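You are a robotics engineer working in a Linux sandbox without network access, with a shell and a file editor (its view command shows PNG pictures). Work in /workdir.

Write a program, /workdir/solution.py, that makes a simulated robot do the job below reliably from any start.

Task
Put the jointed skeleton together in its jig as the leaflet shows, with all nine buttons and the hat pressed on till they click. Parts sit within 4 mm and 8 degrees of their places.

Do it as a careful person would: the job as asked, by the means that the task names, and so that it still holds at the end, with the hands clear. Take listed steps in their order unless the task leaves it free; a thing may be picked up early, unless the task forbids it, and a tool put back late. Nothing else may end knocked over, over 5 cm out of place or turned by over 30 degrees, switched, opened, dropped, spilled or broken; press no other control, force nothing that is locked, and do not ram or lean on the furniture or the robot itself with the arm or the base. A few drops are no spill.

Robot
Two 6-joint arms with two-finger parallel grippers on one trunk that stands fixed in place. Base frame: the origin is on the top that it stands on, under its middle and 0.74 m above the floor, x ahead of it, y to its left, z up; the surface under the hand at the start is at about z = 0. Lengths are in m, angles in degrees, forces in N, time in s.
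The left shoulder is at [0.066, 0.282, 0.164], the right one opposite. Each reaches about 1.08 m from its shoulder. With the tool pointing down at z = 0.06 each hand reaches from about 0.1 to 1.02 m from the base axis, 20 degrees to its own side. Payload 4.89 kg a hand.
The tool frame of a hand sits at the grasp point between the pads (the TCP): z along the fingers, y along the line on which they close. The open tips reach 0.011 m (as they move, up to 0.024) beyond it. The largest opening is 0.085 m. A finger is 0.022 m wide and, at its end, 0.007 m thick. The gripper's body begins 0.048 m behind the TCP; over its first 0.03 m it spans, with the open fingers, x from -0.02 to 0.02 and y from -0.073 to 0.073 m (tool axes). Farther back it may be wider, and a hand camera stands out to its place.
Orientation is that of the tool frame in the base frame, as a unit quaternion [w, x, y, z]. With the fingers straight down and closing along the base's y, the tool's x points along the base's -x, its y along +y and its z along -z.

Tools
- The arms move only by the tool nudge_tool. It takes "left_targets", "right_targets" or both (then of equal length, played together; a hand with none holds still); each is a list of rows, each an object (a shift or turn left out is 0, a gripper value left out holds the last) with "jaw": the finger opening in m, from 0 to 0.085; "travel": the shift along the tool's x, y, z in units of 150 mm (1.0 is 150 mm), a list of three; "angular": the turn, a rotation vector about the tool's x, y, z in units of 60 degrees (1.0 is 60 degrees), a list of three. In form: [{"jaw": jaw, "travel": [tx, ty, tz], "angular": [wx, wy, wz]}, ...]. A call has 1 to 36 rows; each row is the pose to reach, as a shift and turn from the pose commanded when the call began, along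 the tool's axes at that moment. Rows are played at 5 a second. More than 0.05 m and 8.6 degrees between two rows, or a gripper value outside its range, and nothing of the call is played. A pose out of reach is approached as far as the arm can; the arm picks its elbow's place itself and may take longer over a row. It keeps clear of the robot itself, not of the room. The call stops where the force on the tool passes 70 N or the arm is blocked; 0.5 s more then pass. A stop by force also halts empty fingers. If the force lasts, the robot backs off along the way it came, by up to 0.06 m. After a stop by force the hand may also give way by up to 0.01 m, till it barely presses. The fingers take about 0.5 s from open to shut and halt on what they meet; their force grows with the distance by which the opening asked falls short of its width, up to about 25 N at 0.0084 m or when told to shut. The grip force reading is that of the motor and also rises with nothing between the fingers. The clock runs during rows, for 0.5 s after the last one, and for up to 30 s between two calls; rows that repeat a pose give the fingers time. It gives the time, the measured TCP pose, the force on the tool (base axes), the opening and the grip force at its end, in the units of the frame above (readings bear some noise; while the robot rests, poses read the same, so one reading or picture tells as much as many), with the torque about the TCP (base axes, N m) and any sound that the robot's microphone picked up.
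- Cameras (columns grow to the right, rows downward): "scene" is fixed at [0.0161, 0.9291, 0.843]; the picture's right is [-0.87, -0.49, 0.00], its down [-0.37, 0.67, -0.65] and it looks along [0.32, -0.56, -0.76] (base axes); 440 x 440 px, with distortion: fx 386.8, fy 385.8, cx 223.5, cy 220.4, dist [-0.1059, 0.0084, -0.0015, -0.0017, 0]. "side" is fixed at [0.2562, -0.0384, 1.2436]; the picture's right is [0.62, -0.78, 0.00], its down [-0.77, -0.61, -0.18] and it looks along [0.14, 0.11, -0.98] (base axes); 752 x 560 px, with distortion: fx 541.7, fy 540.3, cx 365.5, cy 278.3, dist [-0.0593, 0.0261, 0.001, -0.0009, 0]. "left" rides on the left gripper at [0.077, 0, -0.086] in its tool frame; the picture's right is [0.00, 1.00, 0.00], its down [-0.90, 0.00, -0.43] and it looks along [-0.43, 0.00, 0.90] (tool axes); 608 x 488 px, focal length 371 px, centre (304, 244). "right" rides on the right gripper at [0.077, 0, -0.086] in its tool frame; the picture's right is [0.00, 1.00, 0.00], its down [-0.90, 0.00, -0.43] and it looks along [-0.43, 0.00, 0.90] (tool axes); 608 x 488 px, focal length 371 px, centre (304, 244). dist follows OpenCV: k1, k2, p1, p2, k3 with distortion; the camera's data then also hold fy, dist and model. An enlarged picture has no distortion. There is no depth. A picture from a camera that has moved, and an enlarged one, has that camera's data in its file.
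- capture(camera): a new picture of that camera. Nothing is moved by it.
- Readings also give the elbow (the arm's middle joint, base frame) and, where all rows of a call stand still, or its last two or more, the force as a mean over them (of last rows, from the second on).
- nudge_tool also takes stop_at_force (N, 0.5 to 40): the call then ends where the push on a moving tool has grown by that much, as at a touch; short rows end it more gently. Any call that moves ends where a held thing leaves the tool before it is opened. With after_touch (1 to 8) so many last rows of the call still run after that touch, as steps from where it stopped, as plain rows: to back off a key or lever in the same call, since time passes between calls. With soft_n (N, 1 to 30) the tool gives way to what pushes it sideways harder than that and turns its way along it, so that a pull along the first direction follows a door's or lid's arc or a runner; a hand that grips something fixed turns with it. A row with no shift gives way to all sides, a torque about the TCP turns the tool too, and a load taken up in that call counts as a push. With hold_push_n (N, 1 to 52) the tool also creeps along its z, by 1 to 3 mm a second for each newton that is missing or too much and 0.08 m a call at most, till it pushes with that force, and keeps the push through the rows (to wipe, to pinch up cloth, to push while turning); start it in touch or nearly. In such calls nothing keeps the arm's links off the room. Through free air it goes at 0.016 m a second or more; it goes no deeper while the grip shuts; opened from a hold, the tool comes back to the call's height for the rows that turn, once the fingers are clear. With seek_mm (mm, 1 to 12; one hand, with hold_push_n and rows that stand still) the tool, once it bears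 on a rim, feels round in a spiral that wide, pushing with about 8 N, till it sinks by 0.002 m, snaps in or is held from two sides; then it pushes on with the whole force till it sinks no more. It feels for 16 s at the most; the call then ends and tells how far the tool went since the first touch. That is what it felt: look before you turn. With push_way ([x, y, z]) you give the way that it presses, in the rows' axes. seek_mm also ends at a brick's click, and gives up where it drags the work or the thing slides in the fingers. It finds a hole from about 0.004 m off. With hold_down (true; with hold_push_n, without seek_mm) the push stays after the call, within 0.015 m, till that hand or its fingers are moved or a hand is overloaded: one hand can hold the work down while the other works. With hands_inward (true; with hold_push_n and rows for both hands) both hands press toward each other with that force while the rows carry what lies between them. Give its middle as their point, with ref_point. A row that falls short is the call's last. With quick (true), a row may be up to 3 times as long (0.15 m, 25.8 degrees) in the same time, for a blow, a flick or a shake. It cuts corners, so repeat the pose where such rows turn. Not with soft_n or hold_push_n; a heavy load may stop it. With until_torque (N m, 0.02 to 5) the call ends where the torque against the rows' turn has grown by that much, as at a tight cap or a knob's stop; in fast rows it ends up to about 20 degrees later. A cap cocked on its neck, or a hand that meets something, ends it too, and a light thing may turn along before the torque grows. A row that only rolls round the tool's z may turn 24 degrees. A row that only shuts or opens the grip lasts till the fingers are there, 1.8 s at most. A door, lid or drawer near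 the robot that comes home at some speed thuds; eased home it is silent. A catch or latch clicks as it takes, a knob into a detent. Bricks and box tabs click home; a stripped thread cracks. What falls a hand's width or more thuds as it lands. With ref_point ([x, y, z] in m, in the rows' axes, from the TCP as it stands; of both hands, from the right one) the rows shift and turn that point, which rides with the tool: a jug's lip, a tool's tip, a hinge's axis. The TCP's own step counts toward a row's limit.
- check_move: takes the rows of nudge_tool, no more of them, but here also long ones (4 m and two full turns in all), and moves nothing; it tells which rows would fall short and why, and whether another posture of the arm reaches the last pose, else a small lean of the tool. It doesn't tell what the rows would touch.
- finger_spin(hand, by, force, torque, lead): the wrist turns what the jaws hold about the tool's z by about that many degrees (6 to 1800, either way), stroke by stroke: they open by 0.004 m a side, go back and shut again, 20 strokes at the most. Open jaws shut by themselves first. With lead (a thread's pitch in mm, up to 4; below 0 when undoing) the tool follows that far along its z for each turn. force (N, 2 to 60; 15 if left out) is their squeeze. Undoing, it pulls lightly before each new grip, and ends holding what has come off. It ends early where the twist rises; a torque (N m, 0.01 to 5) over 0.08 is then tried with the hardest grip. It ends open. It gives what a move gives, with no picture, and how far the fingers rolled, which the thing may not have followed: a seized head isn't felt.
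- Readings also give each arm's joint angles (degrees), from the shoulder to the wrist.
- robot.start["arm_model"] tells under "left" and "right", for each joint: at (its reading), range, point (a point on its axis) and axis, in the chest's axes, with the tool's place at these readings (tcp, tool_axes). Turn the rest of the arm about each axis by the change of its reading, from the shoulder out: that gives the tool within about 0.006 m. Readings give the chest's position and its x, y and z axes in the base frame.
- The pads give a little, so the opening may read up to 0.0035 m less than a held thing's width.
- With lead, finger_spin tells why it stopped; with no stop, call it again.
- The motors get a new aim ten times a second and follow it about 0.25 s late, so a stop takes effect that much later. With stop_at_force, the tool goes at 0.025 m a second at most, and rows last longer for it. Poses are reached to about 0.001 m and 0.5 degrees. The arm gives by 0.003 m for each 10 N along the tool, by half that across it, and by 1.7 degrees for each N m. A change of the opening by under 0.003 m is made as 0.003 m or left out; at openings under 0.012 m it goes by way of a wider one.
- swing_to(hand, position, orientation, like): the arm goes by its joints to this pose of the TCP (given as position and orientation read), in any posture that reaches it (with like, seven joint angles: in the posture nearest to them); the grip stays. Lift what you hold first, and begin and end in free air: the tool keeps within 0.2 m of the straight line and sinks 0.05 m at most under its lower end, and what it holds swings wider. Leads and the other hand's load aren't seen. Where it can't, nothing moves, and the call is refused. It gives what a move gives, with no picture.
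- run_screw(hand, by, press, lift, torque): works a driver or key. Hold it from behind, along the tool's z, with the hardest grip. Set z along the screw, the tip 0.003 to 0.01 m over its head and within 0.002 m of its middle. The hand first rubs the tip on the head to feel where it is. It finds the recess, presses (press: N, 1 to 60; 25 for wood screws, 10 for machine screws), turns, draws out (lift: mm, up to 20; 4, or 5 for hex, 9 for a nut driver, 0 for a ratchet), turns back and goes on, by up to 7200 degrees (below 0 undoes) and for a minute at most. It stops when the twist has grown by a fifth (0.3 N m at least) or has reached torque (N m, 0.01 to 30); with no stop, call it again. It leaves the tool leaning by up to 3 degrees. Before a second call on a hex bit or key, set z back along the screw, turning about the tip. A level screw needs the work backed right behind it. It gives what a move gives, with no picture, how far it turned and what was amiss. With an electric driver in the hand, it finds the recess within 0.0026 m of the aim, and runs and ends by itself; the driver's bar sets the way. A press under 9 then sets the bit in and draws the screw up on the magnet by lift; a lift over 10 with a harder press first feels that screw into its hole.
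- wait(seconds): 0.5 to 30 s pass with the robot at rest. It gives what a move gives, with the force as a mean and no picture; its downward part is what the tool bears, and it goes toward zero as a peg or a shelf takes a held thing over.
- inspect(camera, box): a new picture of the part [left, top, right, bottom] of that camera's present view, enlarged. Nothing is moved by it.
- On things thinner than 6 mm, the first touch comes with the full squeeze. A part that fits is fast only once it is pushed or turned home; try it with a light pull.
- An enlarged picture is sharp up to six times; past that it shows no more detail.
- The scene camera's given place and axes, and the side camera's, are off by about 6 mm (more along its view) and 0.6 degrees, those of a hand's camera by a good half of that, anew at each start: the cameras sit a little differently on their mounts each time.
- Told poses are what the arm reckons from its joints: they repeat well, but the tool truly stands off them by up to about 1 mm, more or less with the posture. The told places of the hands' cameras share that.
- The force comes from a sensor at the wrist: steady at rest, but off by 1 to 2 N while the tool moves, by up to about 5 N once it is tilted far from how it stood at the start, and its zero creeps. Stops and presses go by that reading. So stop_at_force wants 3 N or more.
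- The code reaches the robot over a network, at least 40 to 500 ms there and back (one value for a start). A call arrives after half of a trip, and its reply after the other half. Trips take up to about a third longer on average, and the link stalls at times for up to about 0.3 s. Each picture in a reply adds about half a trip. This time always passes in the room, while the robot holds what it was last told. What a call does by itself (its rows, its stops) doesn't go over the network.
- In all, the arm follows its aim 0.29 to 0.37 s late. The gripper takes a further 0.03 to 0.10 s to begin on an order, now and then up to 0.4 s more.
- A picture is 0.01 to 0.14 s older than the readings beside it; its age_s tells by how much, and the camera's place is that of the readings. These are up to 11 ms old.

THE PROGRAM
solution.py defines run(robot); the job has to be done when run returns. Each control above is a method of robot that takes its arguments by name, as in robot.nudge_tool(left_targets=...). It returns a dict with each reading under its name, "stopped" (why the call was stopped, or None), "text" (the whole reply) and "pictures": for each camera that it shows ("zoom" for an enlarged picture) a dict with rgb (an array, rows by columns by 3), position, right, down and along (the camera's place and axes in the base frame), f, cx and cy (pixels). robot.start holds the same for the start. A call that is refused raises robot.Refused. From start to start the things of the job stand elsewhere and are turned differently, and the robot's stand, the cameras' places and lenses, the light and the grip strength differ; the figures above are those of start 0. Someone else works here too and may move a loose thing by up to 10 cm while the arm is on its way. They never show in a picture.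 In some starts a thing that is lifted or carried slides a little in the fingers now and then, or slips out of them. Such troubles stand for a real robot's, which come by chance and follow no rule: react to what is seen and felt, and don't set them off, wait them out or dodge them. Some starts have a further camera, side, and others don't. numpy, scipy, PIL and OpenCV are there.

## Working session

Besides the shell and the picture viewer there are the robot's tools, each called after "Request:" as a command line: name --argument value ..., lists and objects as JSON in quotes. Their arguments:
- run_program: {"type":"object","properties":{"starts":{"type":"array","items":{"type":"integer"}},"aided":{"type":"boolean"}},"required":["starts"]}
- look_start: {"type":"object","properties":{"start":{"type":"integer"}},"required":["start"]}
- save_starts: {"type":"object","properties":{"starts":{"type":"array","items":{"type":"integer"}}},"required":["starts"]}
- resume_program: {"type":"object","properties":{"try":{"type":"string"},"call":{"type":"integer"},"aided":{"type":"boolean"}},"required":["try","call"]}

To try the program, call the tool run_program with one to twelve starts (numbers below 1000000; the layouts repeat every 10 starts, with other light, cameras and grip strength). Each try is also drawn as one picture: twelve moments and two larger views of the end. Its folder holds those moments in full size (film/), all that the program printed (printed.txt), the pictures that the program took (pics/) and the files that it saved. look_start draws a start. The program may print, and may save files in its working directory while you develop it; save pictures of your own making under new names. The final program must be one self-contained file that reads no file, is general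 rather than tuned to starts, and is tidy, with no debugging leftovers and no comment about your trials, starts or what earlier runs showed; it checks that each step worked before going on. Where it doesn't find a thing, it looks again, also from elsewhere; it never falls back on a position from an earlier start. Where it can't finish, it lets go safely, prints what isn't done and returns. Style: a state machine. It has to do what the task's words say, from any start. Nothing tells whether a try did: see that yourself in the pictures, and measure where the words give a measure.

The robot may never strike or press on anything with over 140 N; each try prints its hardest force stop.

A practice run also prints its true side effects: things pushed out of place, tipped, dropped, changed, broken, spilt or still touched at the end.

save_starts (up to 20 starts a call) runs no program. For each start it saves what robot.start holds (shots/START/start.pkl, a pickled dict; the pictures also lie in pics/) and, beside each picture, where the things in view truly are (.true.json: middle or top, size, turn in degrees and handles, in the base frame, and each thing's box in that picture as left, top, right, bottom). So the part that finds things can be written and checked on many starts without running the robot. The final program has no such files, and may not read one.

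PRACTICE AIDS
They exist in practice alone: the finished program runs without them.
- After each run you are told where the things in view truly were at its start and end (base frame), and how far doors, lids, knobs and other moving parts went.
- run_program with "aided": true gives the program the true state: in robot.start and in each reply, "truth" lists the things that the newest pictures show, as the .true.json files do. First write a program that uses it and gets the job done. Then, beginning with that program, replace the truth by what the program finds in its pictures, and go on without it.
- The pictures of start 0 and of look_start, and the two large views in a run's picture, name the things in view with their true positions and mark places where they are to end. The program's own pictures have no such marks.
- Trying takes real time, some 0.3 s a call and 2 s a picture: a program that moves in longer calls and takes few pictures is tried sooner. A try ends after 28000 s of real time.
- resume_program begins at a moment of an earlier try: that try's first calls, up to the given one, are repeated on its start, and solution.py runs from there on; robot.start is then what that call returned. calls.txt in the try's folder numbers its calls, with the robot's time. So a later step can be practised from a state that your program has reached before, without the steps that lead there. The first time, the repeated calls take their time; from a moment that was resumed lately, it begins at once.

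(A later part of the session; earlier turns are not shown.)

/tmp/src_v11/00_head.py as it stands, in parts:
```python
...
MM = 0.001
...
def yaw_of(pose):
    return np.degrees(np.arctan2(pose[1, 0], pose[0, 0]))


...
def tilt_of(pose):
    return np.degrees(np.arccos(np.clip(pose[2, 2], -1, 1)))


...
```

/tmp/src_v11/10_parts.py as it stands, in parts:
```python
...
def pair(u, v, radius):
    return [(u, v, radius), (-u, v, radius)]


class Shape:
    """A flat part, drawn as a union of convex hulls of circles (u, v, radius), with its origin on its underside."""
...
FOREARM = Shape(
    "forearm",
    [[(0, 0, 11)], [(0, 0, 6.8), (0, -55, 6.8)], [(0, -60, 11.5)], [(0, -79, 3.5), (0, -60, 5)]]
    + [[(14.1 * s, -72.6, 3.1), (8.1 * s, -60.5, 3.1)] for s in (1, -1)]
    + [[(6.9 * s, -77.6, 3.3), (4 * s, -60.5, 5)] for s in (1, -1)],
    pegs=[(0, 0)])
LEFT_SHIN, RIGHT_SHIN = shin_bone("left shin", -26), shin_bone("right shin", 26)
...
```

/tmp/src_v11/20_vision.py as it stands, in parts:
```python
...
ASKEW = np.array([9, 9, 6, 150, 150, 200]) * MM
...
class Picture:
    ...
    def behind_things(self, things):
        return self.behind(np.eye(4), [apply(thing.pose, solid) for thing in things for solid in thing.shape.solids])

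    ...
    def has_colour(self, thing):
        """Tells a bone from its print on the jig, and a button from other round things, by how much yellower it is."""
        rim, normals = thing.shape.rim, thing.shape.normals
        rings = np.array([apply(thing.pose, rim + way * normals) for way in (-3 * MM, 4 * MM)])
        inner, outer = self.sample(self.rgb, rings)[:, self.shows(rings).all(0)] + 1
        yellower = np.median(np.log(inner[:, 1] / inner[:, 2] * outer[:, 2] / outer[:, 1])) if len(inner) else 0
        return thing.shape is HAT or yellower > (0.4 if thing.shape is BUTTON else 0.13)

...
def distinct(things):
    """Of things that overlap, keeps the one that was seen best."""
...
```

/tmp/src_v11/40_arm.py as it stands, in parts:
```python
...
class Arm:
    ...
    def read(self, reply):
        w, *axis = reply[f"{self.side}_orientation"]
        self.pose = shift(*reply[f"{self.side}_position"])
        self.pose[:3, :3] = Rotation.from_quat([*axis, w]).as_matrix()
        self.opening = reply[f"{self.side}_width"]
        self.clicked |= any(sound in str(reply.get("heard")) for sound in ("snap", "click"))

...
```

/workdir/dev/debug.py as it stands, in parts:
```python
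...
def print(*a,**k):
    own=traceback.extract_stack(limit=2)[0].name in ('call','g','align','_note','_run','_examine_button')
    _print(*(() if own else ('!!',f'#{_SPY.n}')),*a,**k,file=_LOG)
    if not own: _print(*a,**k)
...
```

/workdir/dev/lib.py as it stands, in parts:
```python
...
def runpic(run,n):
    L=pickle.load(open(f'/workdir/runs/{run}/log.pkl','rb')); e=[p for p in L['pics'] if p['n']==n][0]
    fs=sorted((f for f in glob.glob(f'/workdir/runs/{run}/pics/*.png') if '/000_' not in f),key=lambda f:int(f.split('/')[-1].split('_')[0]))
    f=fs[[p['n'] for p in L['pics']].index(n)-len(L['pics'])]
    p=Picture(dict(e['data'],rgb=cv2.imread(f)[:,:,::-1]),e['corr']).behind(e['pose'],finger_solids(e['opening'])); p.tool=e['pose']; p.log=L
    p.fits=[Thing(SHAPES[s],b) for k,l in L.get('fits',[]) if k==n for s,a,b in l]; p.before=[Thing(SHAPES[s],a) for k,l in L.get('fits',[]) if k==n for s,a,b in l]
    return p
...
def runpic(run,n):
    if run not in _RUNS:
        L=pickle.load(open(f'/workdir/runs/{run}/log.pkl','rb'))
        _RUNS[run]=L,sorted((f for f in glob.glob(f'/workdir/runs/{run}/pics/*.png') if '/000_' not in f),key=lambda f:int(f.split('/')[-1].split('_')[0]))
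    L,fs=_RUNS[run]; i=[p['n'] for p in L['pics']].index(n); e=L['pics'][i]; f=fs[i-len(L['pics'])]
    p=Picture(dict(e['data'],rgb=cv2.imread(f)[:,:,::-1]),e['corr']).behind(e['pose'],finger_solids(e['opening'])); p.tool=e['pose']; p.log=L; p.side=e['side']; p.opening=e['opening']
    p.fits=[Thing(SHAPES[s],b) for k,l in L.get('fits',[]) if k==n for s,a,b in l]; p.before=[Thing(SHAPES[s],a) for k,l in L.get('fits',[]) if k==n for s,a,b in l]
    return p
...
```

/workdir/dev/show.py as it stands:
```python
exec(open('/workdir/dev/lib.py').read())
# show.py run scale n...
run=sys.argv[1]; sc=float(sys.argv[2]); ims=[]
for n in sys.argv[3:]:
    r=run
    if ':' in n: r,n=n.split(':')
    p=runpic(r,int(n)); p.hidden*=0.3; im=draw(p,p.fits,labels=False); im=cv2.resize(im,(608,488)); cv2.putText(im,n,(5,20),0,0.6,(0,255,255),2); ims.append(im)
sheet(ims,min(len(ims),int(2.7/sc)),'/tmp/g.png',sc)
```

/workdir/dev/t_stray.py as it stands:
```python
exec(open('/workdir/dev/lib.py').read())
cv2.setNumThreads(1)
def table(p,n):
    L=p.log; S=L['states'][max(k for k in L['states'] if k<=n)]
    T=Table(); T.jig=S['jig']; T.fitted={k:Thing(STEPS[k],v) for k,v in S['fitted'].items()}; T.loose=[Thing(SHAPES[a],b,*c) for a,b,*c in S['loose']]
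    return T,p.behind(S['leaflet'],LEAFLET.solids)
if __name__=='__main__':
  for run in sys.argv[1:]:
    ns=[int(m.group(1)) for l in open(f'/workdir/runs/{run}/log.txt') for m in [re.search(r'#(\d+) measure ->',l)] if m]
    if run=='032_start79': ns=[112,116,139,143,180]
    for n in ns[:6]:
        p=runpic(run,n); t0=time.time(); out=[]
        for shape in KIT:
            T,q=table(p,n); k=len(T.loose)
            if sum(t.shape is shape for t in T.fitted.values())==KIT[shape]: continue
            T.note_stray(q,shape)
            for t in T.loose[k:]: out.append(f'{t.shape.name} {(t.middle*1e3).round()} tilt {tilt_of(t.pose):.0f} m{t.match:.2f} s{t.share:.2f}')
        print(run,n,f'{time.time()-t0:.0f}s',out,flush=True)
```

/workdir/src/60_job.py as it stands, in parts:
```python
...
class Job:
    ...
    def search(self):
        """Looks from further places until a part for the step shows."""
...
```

View /tmp/g1.png

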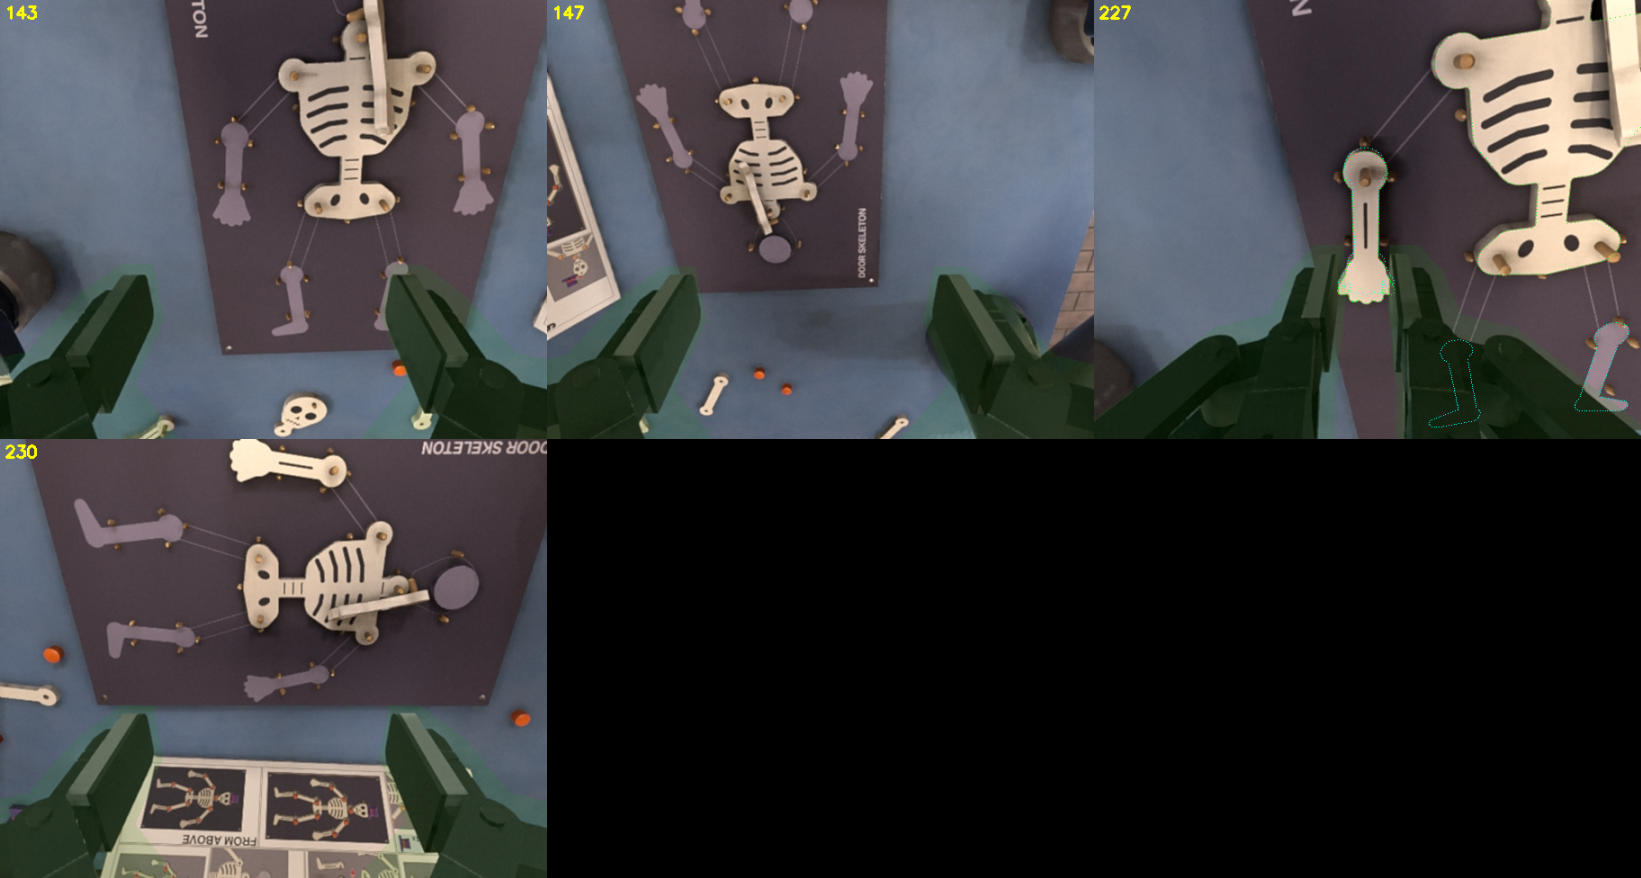

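```bash
cd /workdir && python3 dev/show.py 049_start51 0.9 362 366 372 2>&1 | tail -3; grep -n "#3[5-9][0-9] " runs/049_start51/log.txt | cut -c1-200 | head -30
```

```text
145:    #352 r n=5 [6] -> p=[ 620.7 -585.1   24.6] F=[0.2, -0.1, 0.0] w=0.0207  
147:!! #356 right shin: DROP [ 440 -408   72]
148:  #359 recover -> look_nearby
149:  #366 look_nearby -> choose
150:  #369 search -> choose
152:    pic#372 examine/right shin: d=[ 0.22  4.06 -0.22] rot=[  2.17  -1.18 -14.84] match=0.12 share=0.85
153:    pic#372 examine/right shin: d=[-5.33  1.23  3.73] rot=[-4.96  2.92 -9.62] match=0.10 share=0.92
154:!! #372 right shin: the part is no longer where it was
155:  #372 recover -> look_nearby
156:  #379 look_nearby -> choose
157:  #382 search -> choose
159:    pic#385 examine/right shin: d=[-9.02  6.37 -0.35] rot=[ -0.28  -1.37 -14.04] match=0.25 share=0.90
160:    pic#385 examine/right shin: d=[-4.39  4.63  5.53] rot=[-7.61  5.53 -9.37] match=0.31 share=0.96
161:!! #385 right shin: the part is no longer where it was
162:  #385 recover -> look_nearby
163:  #392 look_nearby -> choose
164:  #395 search -> choose
166:    pic#398 examine/right shin: d=[-2.44  6.51 -1.75] rot=[  7.44  -1.62 -16.27] match=0.16 share=0.82
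167:    pic#398 examine/right shin: d=[-2.67  2.34  3.7 ] rot=[ 4.47  3.9  -9.82] match=0.28 share=0.91
168:!! #398 right shin: the part is no longer where it was
169:  #398 recover -> look_nearby
```

View /tmp/g.png

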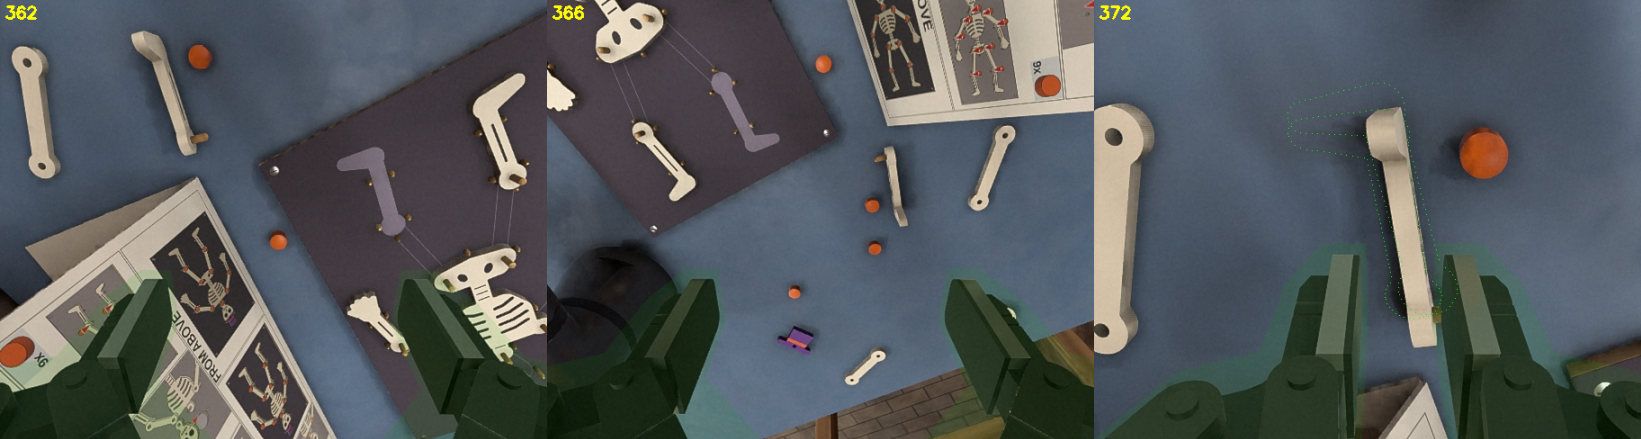

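```bash
cd /workdir && cat src/10_parts.py src/50_grips.py
```

```text
# ---------------------------------------------------------------- the parts

PLATE, PEG_TOP, JIG_TOP = 8 * MM, 22 * MM, 8.9 * MM
COMPASS = turn("z", np.arange(0, 360, 2.0))[:, :2, 0]


def pair(u, v, radius):
    return [(u, v, radius), (-u, v, radius)]


class Shape:
    """A flat part, drawn as a union of convex hulls of circles (u, v, radius), with its origin on its underside."""

    def __init__(self, name, hulls, tint="pale", height=PLATE, pegs=(), peg_top=PEG_TOP, symmetry=1, printed=False,
                 lean=np.eye(4)):
        self.name, self.tint, self.height, self.symmetry = name, tint, height, symmetry
        self.wall = 0 if printed else height
        self.rest = np.eye(4)                             # how it lies on the table
        self.turned = None                                # if that's the wrong way up, a pose from which it tips right
        self.hulls = [np.array(hull, float) * MM for hull in hulls]
        self.bounds = [(hull[:, :2] @ COMPASS.T + hull[:, 2:]).max(0) for hull in self.hulls]
        self.pegs = np.array([(u * MM, v * MM, peg_top) for u, v in pegs]).reshape(-1, 3)
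        self.top = peg_top if pegs else height
        rims = [self.rim_of(hull) for hull in self.hulls]
        self.solids = [prism(points[::2], 0, height) for points, _ in rims]
        self.solids += [prism(peg[:2] + 3.2 * MM * COMPASS[::20], height, peg_top) for peg in self.pegs]
        points, normals = (np.concatenate(column) for column in zip(*rims))
        outer = np.sort(self.hull_gaps(points), 0)[1:].min(0, initial=1.0) > 0.6 * MM
        outer &= points[:, 0] * lean[2, 0] < 0.08        # of a leaning board only the foot is looked for
        self.rim = apply(lean, np.c_[points[outer], np.full(outer.sum(), height)])
        self.normals = apply(lean, np.c_[normals[outer], np.zeros(outer.sum())])
        self.tangents = np.cross(self.normals, lean[:3, 2])
        self.level = self.rim[:, 2] < height + 0.01
        self.middle = (self.rim[self.level].min(0) + self.rim[self.level].max(0)) / 2
        self.radius = np.linalg.norm(self.rim[self.level] - self.middle, axis=1).max()

    @staticmethod
    def rim_of(hull):
        """Points a millimetre apart round a hull, and their outward normals."""
        farthest = hull[(hull[:, :2] @ COMPASS.T + hull[:, 2:]).argmax(0)]
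        corners = farthest[:, :2] + farthest[:, 2:] * COMPASS
        corners = np.r_[corners, corners[:1]]
        run = np.r_[0, np.cumsum(np.linalg.norm(np.diff(corners, axis=0), axis=1))]
        steps = np.linspace(0, run[-1], round(run[-1] / MM), endpoint=False)
        points = np.stack([np.interp(steps, run, corners[:, i]) for i in (0, 1)], 1)
        along = np.roll(points, -1, 0) - np.roll(points, 1, 0)
        return points, along[:, ::-1] * (1, -1) / np.linalg.norm(along, axis=1, keepdims=True)

    def hull_gaps(self, points):
        reach = points[..., :2] @ COMPASS.T
        return np.array([(reach - bound).max(-1) for bound in self.bounds])

    def gap(self, points):
        """How far points of the part's own frame lie outside its outline (below 0: inside)."""
        return self.hull_gaps(points).min(0)


def prism(points, low, high):
    return np.concatenate([np.c_[points, np.full(len(points), z)] for z in (low, high)])


def link_bone(name, length):
    ends = [[(0, length / 2, 11)], [(0, -length / 2, 11)]]
    return Shape(name, ends + [[(0, length / 2, 6.85), (0, -length / 2, 6.85)]], symmetry=2)


def shin_bone(name, toe):
    return Shape(name, [[(0, 0, 11)], [(0, 0, 6.8), (0, -67, 6.8)], [(0, -69, 9), (toe, -73, 5.5)]], pegs=[(0, 0)])


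def pivot_on_end(bone, angle):
    """A bone's pose when its peg's end is lifted while the other end stays on the table."""
    end = shift(0, bone.rim[:, 1].min(), 0)
    return end @ turn("x", angle) @ inverse(end)


def back_of(bone):
    """The same bone as it lies upside down, propped up by its peg."""
    back = Shape(f"back of the {bone.name}", [hull * (-1, 1, 1) / MM for hull in bone.hulls])
    back.rest = pivot_on_end(back, 10)
    back.turned = pivot_on_end(bone, 70) @ shift(0, 0, PLATE) @ turn("y", 180)
    return back


RIB_CAGE = Shape(
    "rib cage",
    [[(0, 0, 11)], [(46, -22, 11)], [(-46, -22, 11)], [(0, -8, 8), (0, -120, 8)],
     pair(37, -21, 6) + pair(34.6, -57.4, 6) + pair(16, -71, 13),
     pair(28, -127, 11) + pair(23, -116, 6) + [(0, -132, 10)]],
    pegs=[(0, 0), (46, -22), (-46, -22), (28, -127), (-28, -127)])
FOREARM = Shape(
    "forearm",
    [[(0, 0, 11)], [(0, 0, 6.8), (0, -55, 6.8)], [(0, -60, 11.5)], [(0, -79, 3.5), (0, -60, 5)]]
    + [[(14.1 * s, -72.6, 3.1), (8.1 * s, -60.5, 3.1)] for s in (1, -1)]
    + [[(6.9 * s, -77.6, 3.3), (4 * s, -60.5, 5)] for s in (1, -1)],
    pegs=[(0, 0)])
LEFT_SHIN, RIGHT_SHIN = shin_bone("left shin", -26), shin_bone("right shin", 26)
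UPPER_ARM, THIGH = link_bone("upper arm", 66), link_bone("thigh", 82)
SKULL = Shape("skull", [[(0, 0, 11)], [(0, 0, 7), (0, 20, 7)], [(0, 50, 27)] + pair(7.7, 23.1, 8.3)],
              pegs=[(0, 68)], peg_top=14 * MM)
HAT = Shape("hat", [pair(24, -2, 4.2), pair(15, 2, 0.1) + pair(16.9, 29.9, 0.1)], tint="purple")
BUTTON = Shape("button", [[(0, 0, 8)]], tint="orange", height=9.3 * MM, symmetry=360)
BUTTON_BODY = MM * np.concatenate([np.c_[radius * COMPASS[::6], np.full(30, z)]      # about its middle, the hole below
                                   for radius, z in ((7.3, -5.8), (8, -5), (8, 3.5), (4.5, 5), (0, 5.8))])
TOPPLED_BUTTON = Shape("toppled button", [[(0, 0, 8)]], tint="orange", height=16 * MM)      # its top points along v
UPTURNED_BUTTON = Shape("upturned button", [[(0, 0, 8)]], tint="orange", height=11.6 * MM)
TOPPLED_BUTTON.turned = UPTURNED_BUTTON.turned = shift(0, 0, 8 * MM) @ turn("x", 80) @ shift(0, 0, -8 * MM)
KIT = {RIB_CAGE: 1, FOREARM: 2, LEFT_SHIN: 1, RIGHT_SHIN: 1, UPPER_ARM: 2, THIGH: 2, SKULL: 1, BUTTON: 9, HAT: 1}
BACKS = {bone: back_of(bone) for bone in (FOREARM, LEFT_SHIN, RIGHT_SHIN)}     # the narrow ones can roll over in a fall


def slot(u, v, yaw):
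    return flat(u * MM, v * MM, JIG_TOP, yaw)


SLOTS = {                                               # the places printed on the jig; sides as the leaflet shows them
    "rib cage": (RIB_CAGE, slot(0, 0, 0)),
    "left forearm": (FOREARM, slot(-95, -66.3, -8)), "right forearm": (FOREARM, slot(95, -66.3, 14)),
    "left shin": (LEFT_SHIN, slot(-52, -205.4, 6)), "right shin": (RIGHT_SHIN, slot(52, -205.4, -6))}
JOINTS = {                                              # the part that bears a joint's peg, and which of its pegs
    "neck": ("rib cage", 0), "left shoulder": ("rib cage", 2), "right shoulder": ("rib cage", 1),
    "left elbow": ("left forearm", 0), "right elbow": ("right forearm", 0),
    "left hip": ("rib cage", 4), "right hip": ("rib cage", 3),
    "left knee": ("left shin", 0), "right knee": ("right shin", 0)}
LINKS = {f"{side} {shape.name}": (shape, f"{side} {upper}", f"{side} {lower}")
         for shape, upper, lower in ((UPPER_ARM, "shoulder", "elbow"), (THIGH, "hip", "knee"))
         for side in ("left", "right")}
STEPS = {**{name: entry[0] for name, entry in (SLOTS | LINKS).items()}, "skull": SKULL,
         **{f"{joint} button": BUTTON for joint in JOINTS}, "hat": HAT}


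def jig_print(*names):
    hulls = [np.c_[apply(SLOTS[name][1], hull * (1, 1, 0))[:, :2], hull[:, 2]]
             for name in names for hull in SLOTS[name][0].hulls]
    return Shape("jig", [hull / MM for hull in hulls], height=JIG_TOP, printed=True)


JIG, PRINTS = jig_print(*SLOTS), {name: jig_print(name) for name in SLOTS}
PINS = {RIB_CAGE: [(0, 14), (14, 0), (45, -46), (42, -127), (0, -145), (31, 50)],      # in pairs about each slot
        FOREARM: [(0, 14), (14, -3), (10, -42)],
        **dict.fromkeys((LEFT_SHIN, RIGHT_SHIN), [(0, 14), (14, -4), (10, -50)])}
JIG_PLATE = Shape("jig's plate", [pair(135, 125, 0.5) + pair(135, -313, 0.5)], height=JIG_TOP, peg_top=JIG_TOP + PLATE,
                  pegs=[apply(pose, (side * u * MM, v * MM, 0))[:2] / MM
                        for shape, pose in SLOTS.values() for u, v in PINS[shape] for side in (1, -1)])

LEAFLET_WIDTH, LEAFLET_HEIGHT, LEAFLET_SLOPE = 0.426, 0.305, 60
LEAFLET = Shape(
    "leaflet",
    [[(x / MM, y / MM, 0.1) for x in (0, LEAFLET_HEIGHT) for y in (-LEAFLET_WIDTH / 2, LEAFLET_WIDTH / 2)]],
    height=2 * MM, printed=True, lean=turn("y", -LEAFLET_SLOPE))
LEAFLET.solids = [np.r_[apply(turn("y", -LEAFLET_SLOPE), LEAFLET.solids[0]), LEAFLET.solids[0] * (0.62, 1, 1)]]


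@dataclass(eq=False)
class Thing:
    shape: Shape
    pose: np.ndarray
    match: float = 1.0                                  # how much of its outline in view a picture confirmed
    share: float = 1.0                                  # how much of its outline was in view
    askew: bool = False                                 # it doesn't lie flat on the table
    looks: int = 0                                      # how often it has been examined since it was found

    @property
    def trust(self):
        return self.match * self.share ** 0.4

    @property
    def upside_down(self):
        return self.shape.turned is not None

    @property
    def middle(self):
        return apply(self.pose, self.shape.middle)

    def gap(self, points):
        return self.shape.gap(apply(inverse(self.pose), points))

    def overlaps(self, other):
        return (self.gap(other.outline) < MM).mean() > 0.25

    @property
    def outline(self):
        return apply(self.pose, self.shape.rim[::4])

    @property
    def extent(self):
        return (self.outline[:, :2] @ COMPASS.T).max(0)


# ---------------------------------------------------------------- ways to hold the parts

PLAY = 3.5 * MM                                           # between a part and each open finger
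FINGER = MM * np.array([(0, 7), (5, 12), (10, 13), (15, 13.5), (20, 14), (27, 15)])     # height over the tip, thickness


@dataclass(eq=False)
class Grip:
    hold: np.ndarray                                      # the tool's pose in the part's frame
    place: tuple                                          # where in the part's drawing it pinches
    width: float
    direct: bool                                          # the part need not be taken anew for what comes next
    cost: float

    @property
    def opening(self):
        return self.width + 2 * PLAY

    @property
    def fingers(self):
        """Points on the ends of the open fingers, in the part's frame."""
        tip, inner = tip_at(self.opening), self.opening / 2
        return apply(self.hold, [(x, side * (inner + out), tip - up) for x in (-0.011, 0, 0.011) for side in (1, -1)
                                 for up, thickness in FINGER for out in (0, thickness)])


def grips_at(u, v, directions, width, direct=False, height=1.5, cost=0.0):
    """Grips that pinch a part at a place of its drawing, upright or, to get it out of a corner, leaning."""
    grips = []
    for direction in directions:
        for yaw in (direction - 90, direction + 90):
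            for lean in (0, -15, 15, -30, 30, -45, 45):
                corner = 0.011 * np.sin(np.radians(abs(lean)))
                pinch = -0.011 * np.sign(lean) * min(abs(lean) / 40, 0.9)
                hold = flat(u * MM, v * MM, height * MM + corner - abs(pinch) * corner / 0.011, yaw)
                hold = hold @ turn("y", lean) @ DOWN @ shift(-pinch, 0, -tip_at(width * MM))
                grips.append(Grip(hold, (u * MM, v * MM), width * MM, direct and not lean, cost + abs(lean) / 10))
    return grips


def button_grips(directions, width, direct=False, height=3):
    """For a button that lies close to something, they include grips with only a corner of the fingers."""
    grips = grips_at(0, 0, directions, width, direct, height)
    return grips + [replace(grip, hold=grip.hold @ shift(way, 0, 0), direct=False, cost=1)
                    for grip in grips if not grip.cost for way in (7 * MM, -7 * MM)]


def peg_grips(shape):
    return [grip for peg in shape.pegs for grip in grips_at(*peg[:2] / MM, range(0, 180, 30), 6, height=9.5, cost=4)]


def link_grips(half):
    grips = grips_at(0, 0, [0], 13.7, True) + grips_at(0, 9, [0], 13.7, cost=1) + grips_at(0, -9, [0], 13.7, cost=1)
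    for end in (1, -1):
        for direction in (0, 28, -28):
            u, v, _ = end * apply(flat(0, half, 0, direction), (0, 7, 0))
            grips += grips_at(u, v, [direction], 22, cost=3)
    return grips


RIGHTING = Grip(flat(0, 0, 6.5 * MM, -90) @ turn("y", -30) @ DOWN @ shift(0, 0, -tip_at(16 * MM)),
                place=(0, 0), width=16 * MM, direct=True, cost=0)
PUSHES = grips_at(0, 0, range(0, 180, 45), 0, height=2.5)
GRIPS = {
    RIB_CAGE: grips_at(0, -97, [0], 16, True) + peg_grips(RIB_CAGE),
    FOREARM: grips_at(0, -24.5, [0], 13.6, True) + grips_at(0, -36, [0], 13.6, cost=1) + peg_grips(FOREARM),
    UPPER_ARM: link_grips(33),
    THIGH: link_grips(41),
    SKULL: grips_at(0, 0, [0], 22, True) + grips_at(0, 46, [0, 26, -26], 54, cost=1),
    HAT: grips_at(0, 12, [90], 36.2, True) + grips_at(0, 19, [0], 33.5, cost=2),
    BUTTON: button_grips(range(0, 180, 15), 16, True),
    TOPPLED_BUTTON: [RIGHTING, *button_grips([0], 16, height=4), *button_grips([90], 11.6, height=4)],
    UPTURNED_BUTTON: [RIGHTING, *button_grips(range(0, 180, 15), 16, height=4)],
}
GRIPS.update({shin: grips_at(0, -28, [0], 13.6, True) + grips_at(0, -44, [0], 13.6, cost=1) + peg_grips(shin)
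              for shin in (LEFT_SHIN, RIGHT_SHIN)})
GRIPS.update({back: [replace(grip, direct=grip.hold[1, 2] < -0.6 and grip.hold[2, 0] < 0)
                     for grip in GRIPS[bone] if grip.width > 0.01]
              for bone, back in BACKS.items()})           # to be turned over, it is held leaning far towards its peg
```

```bash
cd /workdir && cat src/40_arm.py; sed -n 1,30p src/00_head.py; cat dev/stress2.py; cat dev/mkresume.py
```

```text
# ---------------------------------------------------------------- moving an arm

class Setback(Exception):
    """Something didn't go as planned."""


class Cramped(Setback):
    """An arm fell short of a pose, since it keeps clear of the robot itself."""


def deeper(tool, depth):
    """A tool pose moved along the fingers."""
    return tool @ shift(0, 0, depth)


class Arm:
    def __init__(self, robot, side):
        self.robot, self.side = robot, side
        self.clicked = False
        self.read(robot.start)
        self.aim = self.pose                              # the pose that the arm was last told
        self.lens = robot.start["pictures"][side]
        self.mount = inverse(self.pose) @ camera_pose(self.lens)
        self.correction = np.eye(4)                       # from the camera's told pose to its true one

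    def read(self, reply):
        w, *axis = reply[f"{self.side}_orientation"]
        self.pose = shift(*reply[f"{self.side}_position"])
        self.pose[:3, :3] = Rotation.from_quat([*axis, w]).as_matrix()
        self.opening = reply[f"{self.side}_width"]
        self.clicked |= any(sound in str(reply.get("heard")) for sound in ("snap", "click"))

    @property
    def posture(self):
        return posture_of(self.side, self.aim)

    def targets(self, poses, jaw=None):
        """Tool poses as the rows of a call."""
        rows, last = [], np.zeros(3)
        for pose in poses:
            step = untwist(inverse(self.aim) @ pose)
            angles = np.degrees(step[3:])
            if np.linalg.norm(angles - last) > 180:
                angles *= 1 - 360 / np.linalg.norm(angles)
            rows.append({"travel": (step[:3] / 0.15).tolist(), "angular": (angles / 60).tolist()})
            last = angles
        if jaw is not None:
            rows[0]["jaw"] = float(jaw)
        return {f"{self.side}_targets": rows}

    def allows(self, poses):
        """Asks the robot whether the arm can go through these tool poses."""
        picks = np.unique(np.linspace(0, len(poses) - 1, 36).round().astype(int))
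        return "fall short" not in self.robot.check_move(**self.targets([poses[i] for i in picks]))["text"]

    def play(self, poses, jaw=None, **options):
        """Goes through tool poses. Gives the reason if the robot stopped on the way, else None."""
        for first in range(0, len(poses), 20):
            batch = poses[first:first + 20]
            reply = self.robot.nudge_tool(**self.targets(batch, jaw), **options)
            self.read(reply)
            self.aim = self.pose if reply["stopped"] else batch[-1]
            if reply["stopped"]:
                return reply["stopped"]
        return None

    def follow(self, poses, jaw=None):
        """Goes through tool poses in free air, and comes to rest."""
        stopped = self.play([*poses, poses[-1]], jaw)
        error = np.linalg.norm((self.pose - poses[-1])[:3, 3])
        if error > 3 * MM or angle_between(self.pose, poses[-1]) > 2:
            self.aim = self.pose
        if stopped:
            raise Setback(stopped)
        if error > 15 * MM:
            raise Cramped(f"the {self.side} arm fell short")

    def line(self, goal, stride):
        step = untwist(inverse(self.aim) @ goal)
        count = int(max(np.linalg.norm(step[:3]) / stride, np.degrees(np.linalg.norm(step[3:])) / ROW_TURN)) + 1
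        return [self.aim @ twist(step * (i + 1) / count) for i in range(count)]

    def retreat(self, height, stride=0.015):
        """Draws the hand back along its fingers until it is so much higher."""
        self.follow(self.line(raised(self.aim, height), stride))

    def settle(self, goal):
        """Goes to a pose and takes out what the joints fall short by."""
        self.follow(self.line(goal, 0.02))
        for _ in range(3):
            error = untwist(inverse(self.pose) @ goal)
            if np.linalg.norm(error[:2]) < 0.35 * MM and np.degrees(np.linalg.norm(error[3:])) < 0.5:
                break
            self.follow([self.aim @ twist(0.85 * error)])

    def feel(self, goal, force, stride=2 * MM):
        """Goes slowly along the fingers as far as a goal, unless it meets this force, and ends barely pressing."""
        start = self.aim
        stopped = self.play(self.line(deeper(start, self.short_of(goal)), stride), stop_at_force=force)
        reached = deeper(start, (inverse(start) @ self.pose)[2, 3])
        if stopped:
            self.aim = reached
        elif self.short_of(goal) > MM:
            self.play([reached])

    def short_of(self, goal):
        """How far a tool pose still lies ahead of the fingers."""
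        return (inverse(self.pose) @ goal)[2, 3]

    def grip(self, opening):
        self.play([self.aim] * 2, opening)

    def picture(self, thing=None):
        """A picture of all that the camera sees, or an enlarged one of a thing."""
        if thing is None:
            return self.develop(self.robot.capture(camera=self.side)["pictures"][self.side])
        x, y, depth = apply(inverse(self.pose @ self.mount @ self.correction), thing.middle)
        focal = self.lens["f"] / depth
        column, row = self.lens["cx"] + focal * x, self.lens["cy"] + focal * y
        return self.enlarge(column, row, focal * (thing.shape.radius + 0.03))

    def enlarge(self, column, row, radius):
        size = np.array(self.lens["rgb"].shape[1::-1])
        half = size / 2 * np.clip(2 * radius / size[1], 0.2, 1)
        middle = np.clip((column, row), half, size - half)
        box = [int(value) for value in np.r_[middle - half, middle + half].round()]
        return self.develop(self.robot.inspect(camera=self.side, box=box)["pictures"]["zoom"])

    def develop(self, data):
        return Picture(data, self.correction).behind(self.pose, finger_solids(self.opening))


def raised(tool, height):
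    """Tool poses drawn back along the fingers until they are so much higher."""
    tool = tool.copy()
    tool[..., :3, 3] += height * tool[..., :3, 2] / tool[..., 2:3, 2]
    return tool
"""Assembles the jointed skeleton in its jig, in the order of the leaflet.

Lengths are in metres (the drawings of the parts in millimetres), angles in degrees, and a pose is a
4 x 4 matrix in the base frame.
"""
from collections import Counter
from copy import copy
from dataclasses import dataclass, replace

import cv2
import numpy as np
from scipy.spatial.transform import Rotation

MM = 0.001


# ---------------------------------------------------------------- geometry

def turn(axis, angle):
    """Pose (or stack of poses) turned about the x, y or z axis."""
    angle = np.radians(angle)
    i, j = {"x": (1, 2), "y": (2, 0), "z": (0, 1)}[axis]
    pose = np.broadcast_to(np.eye(4), np.shape(angle) + (4, 4)).copy()
    pose[..., i, i] = pose[..., j, j] = np.cos(angle)
    pose[..., j, i] = np.sin(angle)
    pose[..., i, j] = -np.sin(angle)
    return pose


def shift(x, y, z):

# ================================================================ practice drops along the way
_travel=Job.travel; _DROPPED=set(); _RNG=[]
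def travel(self,arm,pose,opening=None,then=()):
    who=traceback.extract_stack(limit=2)[0].name
    if who not in ('carry','set_aside') or self.step in _DROPPED: return _travel(self,arm,pose,opening,then)
    if not _RNG: _RNG.append(np.random.default_rng(int(abs(self.table.jig[0,3])*1e7)%100000))
    rng=_RNG[0]; _DROPPED.add(self.step)
    if rng.random()>(0.1 if self.shape is BUTTON else 0.65): return _travel(self,arm,pose,opening,then)
    def follow(poses,jaw=None):
        k=int(rng.uniform()**1.5*len(poses)); poses=list(poses)[:k+3]
        if k>15: arm.play(poses[:k-10]); poses=poses[k-10:]; k=10
        t=arm.targets(poses); t[f'{arm.side}_targets'][k]['jaw']=min(arm.opening+0.012,0.085)
        arm.read(self.robot.nudge_tool(**t)); arm.aim=arm.pose
        raise Setback('DROP '+str(np.int32(poses[k][:3,3]*1e3)))
    arm.follow=follow
    try: return _travel(self,arm,pose,opening,then)
    finally: del arm.follow
Job.travel=travel
import sys,pickle
import numpy as np
run,n=sys.argv[1],int(sys.argv[2]); n0=int(sys.argv[3]) if len(sys.argv)>3 else n
L=pickle.load(open(f'/workdir/runs/{run}/log.pkl','rb'))
if n not in L['states']: print(sorted(L['states'])); sys.exit(1)
S=L['states'][n]
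def plain(x):
    if isinstance(x,np.ndarray): return x.tolist()
    if isinstance(x,dict): return {k:plain(v) for k,v in x.items()}
    if isinstance(x,(list,tuple)): return [plain(v) for v in x]
    if isinstance(x,np.generic): return x.item()
    return x
open('/tmp/resume.py','w').write(f'''
_S={plain(S)!r}
_EXTRA=None
def _PREPARE(spy):
    A=np.array; spy.n={n0}+2
    spy.start=dict(spy.start,pictures={{s:spy._r.capture(camera=s)['pictures'][s] for s in ('left','right')}})
    job=Job(spy); shapes={{s.name:s for s in [*KIT,*BACKS.values(),TOPPLED_BUTTON,UPTURNED_BUTTON]}}; T=job.table
    T.jig=A(_S['jig']); job.room.leaflet=A(_S['leaflet']); job.room.wall=_S.get('wall',0.78); T.loose=[Thing(shapes[a],A(b),*c) for a,b,*c in _S['loose']]
    T.extent=A(_S['extent']) if 'extent' in _S else np.max([t.extent for t in (T.plate,*T.loose)],0)
    T.fitted={{k:Thing(STEPS[k],A(v)) for k,v in _S['fitted'].items()}}; job.arm=job.arms[_S.get('side','left')]
    for k,a in job.arms.items(): a.correction=A(_S['corr'][k]); a.aim=A(_S['aim'][k]) if {n0==n} else a.aim
    job.begin=(lambda: _EXTRA(job)) if _EXTRA else job.choose
    return job
''')
```

```bash
cd /workdir && cat > dev/t_edge.py <<'EOF'
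exec(open('/workdir/dev/t_stray.py').read().split("if __name__")[0])
def mk(length,h=17.5,wall=13.6):
    s=Shape("bone on its edge",[pair(3.9,length/2,0.1)+pair(3.9,-length/2,0.1)],height=h*MM,symmetry=2); s.wall=wall*MM
    return s
ims=[]
for L in (50,80):
  E=mk(L)
  for run,ns,shape in (('049_start51',(362,366,369,372,375,379),RIGHT_SHIN),('049_start55',(143,147,230,234),FOREARM)):
    for n in ns:
        p=runpic(run,n); T,q=table(p,n)
        known=[t for t in T.things if t.shape.tint in ('pale','purple') and t is not T.fitted.get('rib cage') and not t.askew]
        m=q.behind_things(known)
        found=distinct([t for fl in (0.0,0.009,0.017) for t in m.search([E],fl,ASKEW,0.3)])
        print(L,run,n,[f'{(t.middle*1e3).round()} y{yaw_of(t.pose):.0f} t{tilt_of(t.pose):.0f} m{t.match:.2f} s{t.share:.2f} c{m.has_colour(t):d}' for t in found[:3]])
EOF
python3 dev/t_edge.py
```

```text
50 049_start51 362 ['[ 461. -434.   36.] y163 t6 m0.76 s1.00 c1', '[ 280. -110.   18.] y101 t1 m0.77 s0.72 c0', '[ 288. -130.   34.] y101 t2 m0.71 s0.67 c0']
50 049_start51 366 ['[ 461. -446.   29.] y164 t3 m0.92 s1.00 c1', '[ 599. -791.   27.] y17 t1 m0.63 s1.00 c0', '[ 281. -190.   18.] y82 t4 m0.45 s1.00 c0']
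50 049_start51 369 ['[ 454. -444.   27.] y161 t2 m0.97 s1.00 c0', '[185. -31.  26.] y-1 t5 m0.86 s1.00 c0', '[184.   7.  16.] y0 t2 m0.71 s1.00 c0']
50 049_start51 372 ['[ 460. -454.   23.] y164 t3 m0.87 s1.00 c1']
50 049_start51 375 ['[ 466. -437.   24.] y165 t2 m0.96 s1.00 c1', '[ 348. -321.   32.] y-10 t13 m0.49 s1.00 c0', '[ 312. -205.   27.] y98 t4 m0.53 s0.72 c0']
50 049_start51 379 ['[ 463. -449.   33.] y165 t4 m0.95 s1.00 c1', '[ 234. -837.   34.] y149 t7 m0.59 s1.00 c0', '[ 346. -282.   19.] y-7 t5 m0.60 s0.92 c0']
50 049_start55 143 ['[353. 185.  30.] y11 t9 m0.85 s1.00 c0', '[363. 147.  20.] y9 t8 m0.53 s1.00 c0', '[376. 154.  32.] y-4 t6 m0.47 s1.00 c0']
50 049_start55 147 ['[232. 245.  20.] y-1 t3 m0.95 s1.00 c0', '[351. 193.  31.] y13 t14 m0.90 s1.00 c0', '[357. 153.  37.] y11 t5 m0.70 s1.00 c0']
50 049_start55 230 ['[353. 174.  39.] y10 t12 m0.84 s1.00 c0', '[233. 246.  19.] y-1 t4 m0.80 s1.00 c0', '[234. 216.  33.] y0 t3 m0.83 s0.84 c0']
50 049_start55 234 ['[239. 229.  20.] y-2 t7 m0.94 s1.00 c0', '[249. 254.  37.] y-3 t5 m0.87 s1.00 c0', '[238. 268.  19.] y-1 t3 m0.84 s1.00 c0']
80 049_start51 362 ['[ 462. -435.   30.] y162 t3 m0.62 s1.00 c1', '[ 295. -106.   17.] y103 t1 m0.76 s0.47 c0', '[ 342. -298.   19.] y173 t4 m0.40 s1.00 c0']
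80 049_start51 366 ['[ 461. -441.   38.] y164 t4 m0.85 s1.00 c1', '[ 601. -797.   31.] y17 t3 m0.83 s0.78 c0', '[ 350. -295.   42.] y173 t13 m0.65 s1.00 c0']
80 049_start51 369 ['[185. -19.  32.] y-0 t6 m0.79 s1.00 c0', '[ 454. -442.   27.] y159 t4 m0.75 s0.93 c0', '[ 339. -289.   27.] y170 t16 m0.42 s1.00 c0']
80 049_start51 372 ['[ 460. -452.   26.] y164 t1 m0.85 s0.92 c1']
80 049_start51 375 ['[ 461. -456.   35.] y165 t2 m0.98 s1.00 c1', '[ 349. -316.   34.] y174 t14 m0.43 s1.00 c0', '[ 345. -275.   16.] y-4 t21 m0.35 s0.90 c0']
80 049_start51 379 ['[ 463. -447.   20.] y165 t4 m0.94 s1.00 c1', '[ 350. -301.   31.] y-7 t12 m0.68 s0.95 c0', '[ 215. -789.   37.] y144 t4 m0.53 s1.00 c0']
80 049_start55 143 ['[356. 172.  29.] y11 t7 m0.74 s1.00 c0', '[344. 146.  21.] y-2 t8 m0.36 s1.00 c0', '[444. 104.  18.] y13 t5 m0.34 s1.00 c0']
80 049_start55 147 ['[233. 234.  19.] y0 t5 m0.97 s1.00 c0', '[355. 183.  27.] y9 t9 m0.80 s1.00 c0', '[440. 102.  23.] y14 t20 m0.51 s1.00 c0']
80 049_start55 230 ['[232. 236.  16.] y1 t5 m0.84 s1.00 c0', '[357. 184.  21.] y12 t13 m0.82 s1.00 c0', '[387. -38.  29.] y173 t17 m0.43 s1.00 c0']
80 049_start55 234 ['[242. 232.  26.] y1 t4 m0.92 s1.00 c0', '[300. -39.  26.] y10 t11 m0.68 s1.00 c0', '[350. 166.  14.] y6 t8 m0.55 s1.00 c0']
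```

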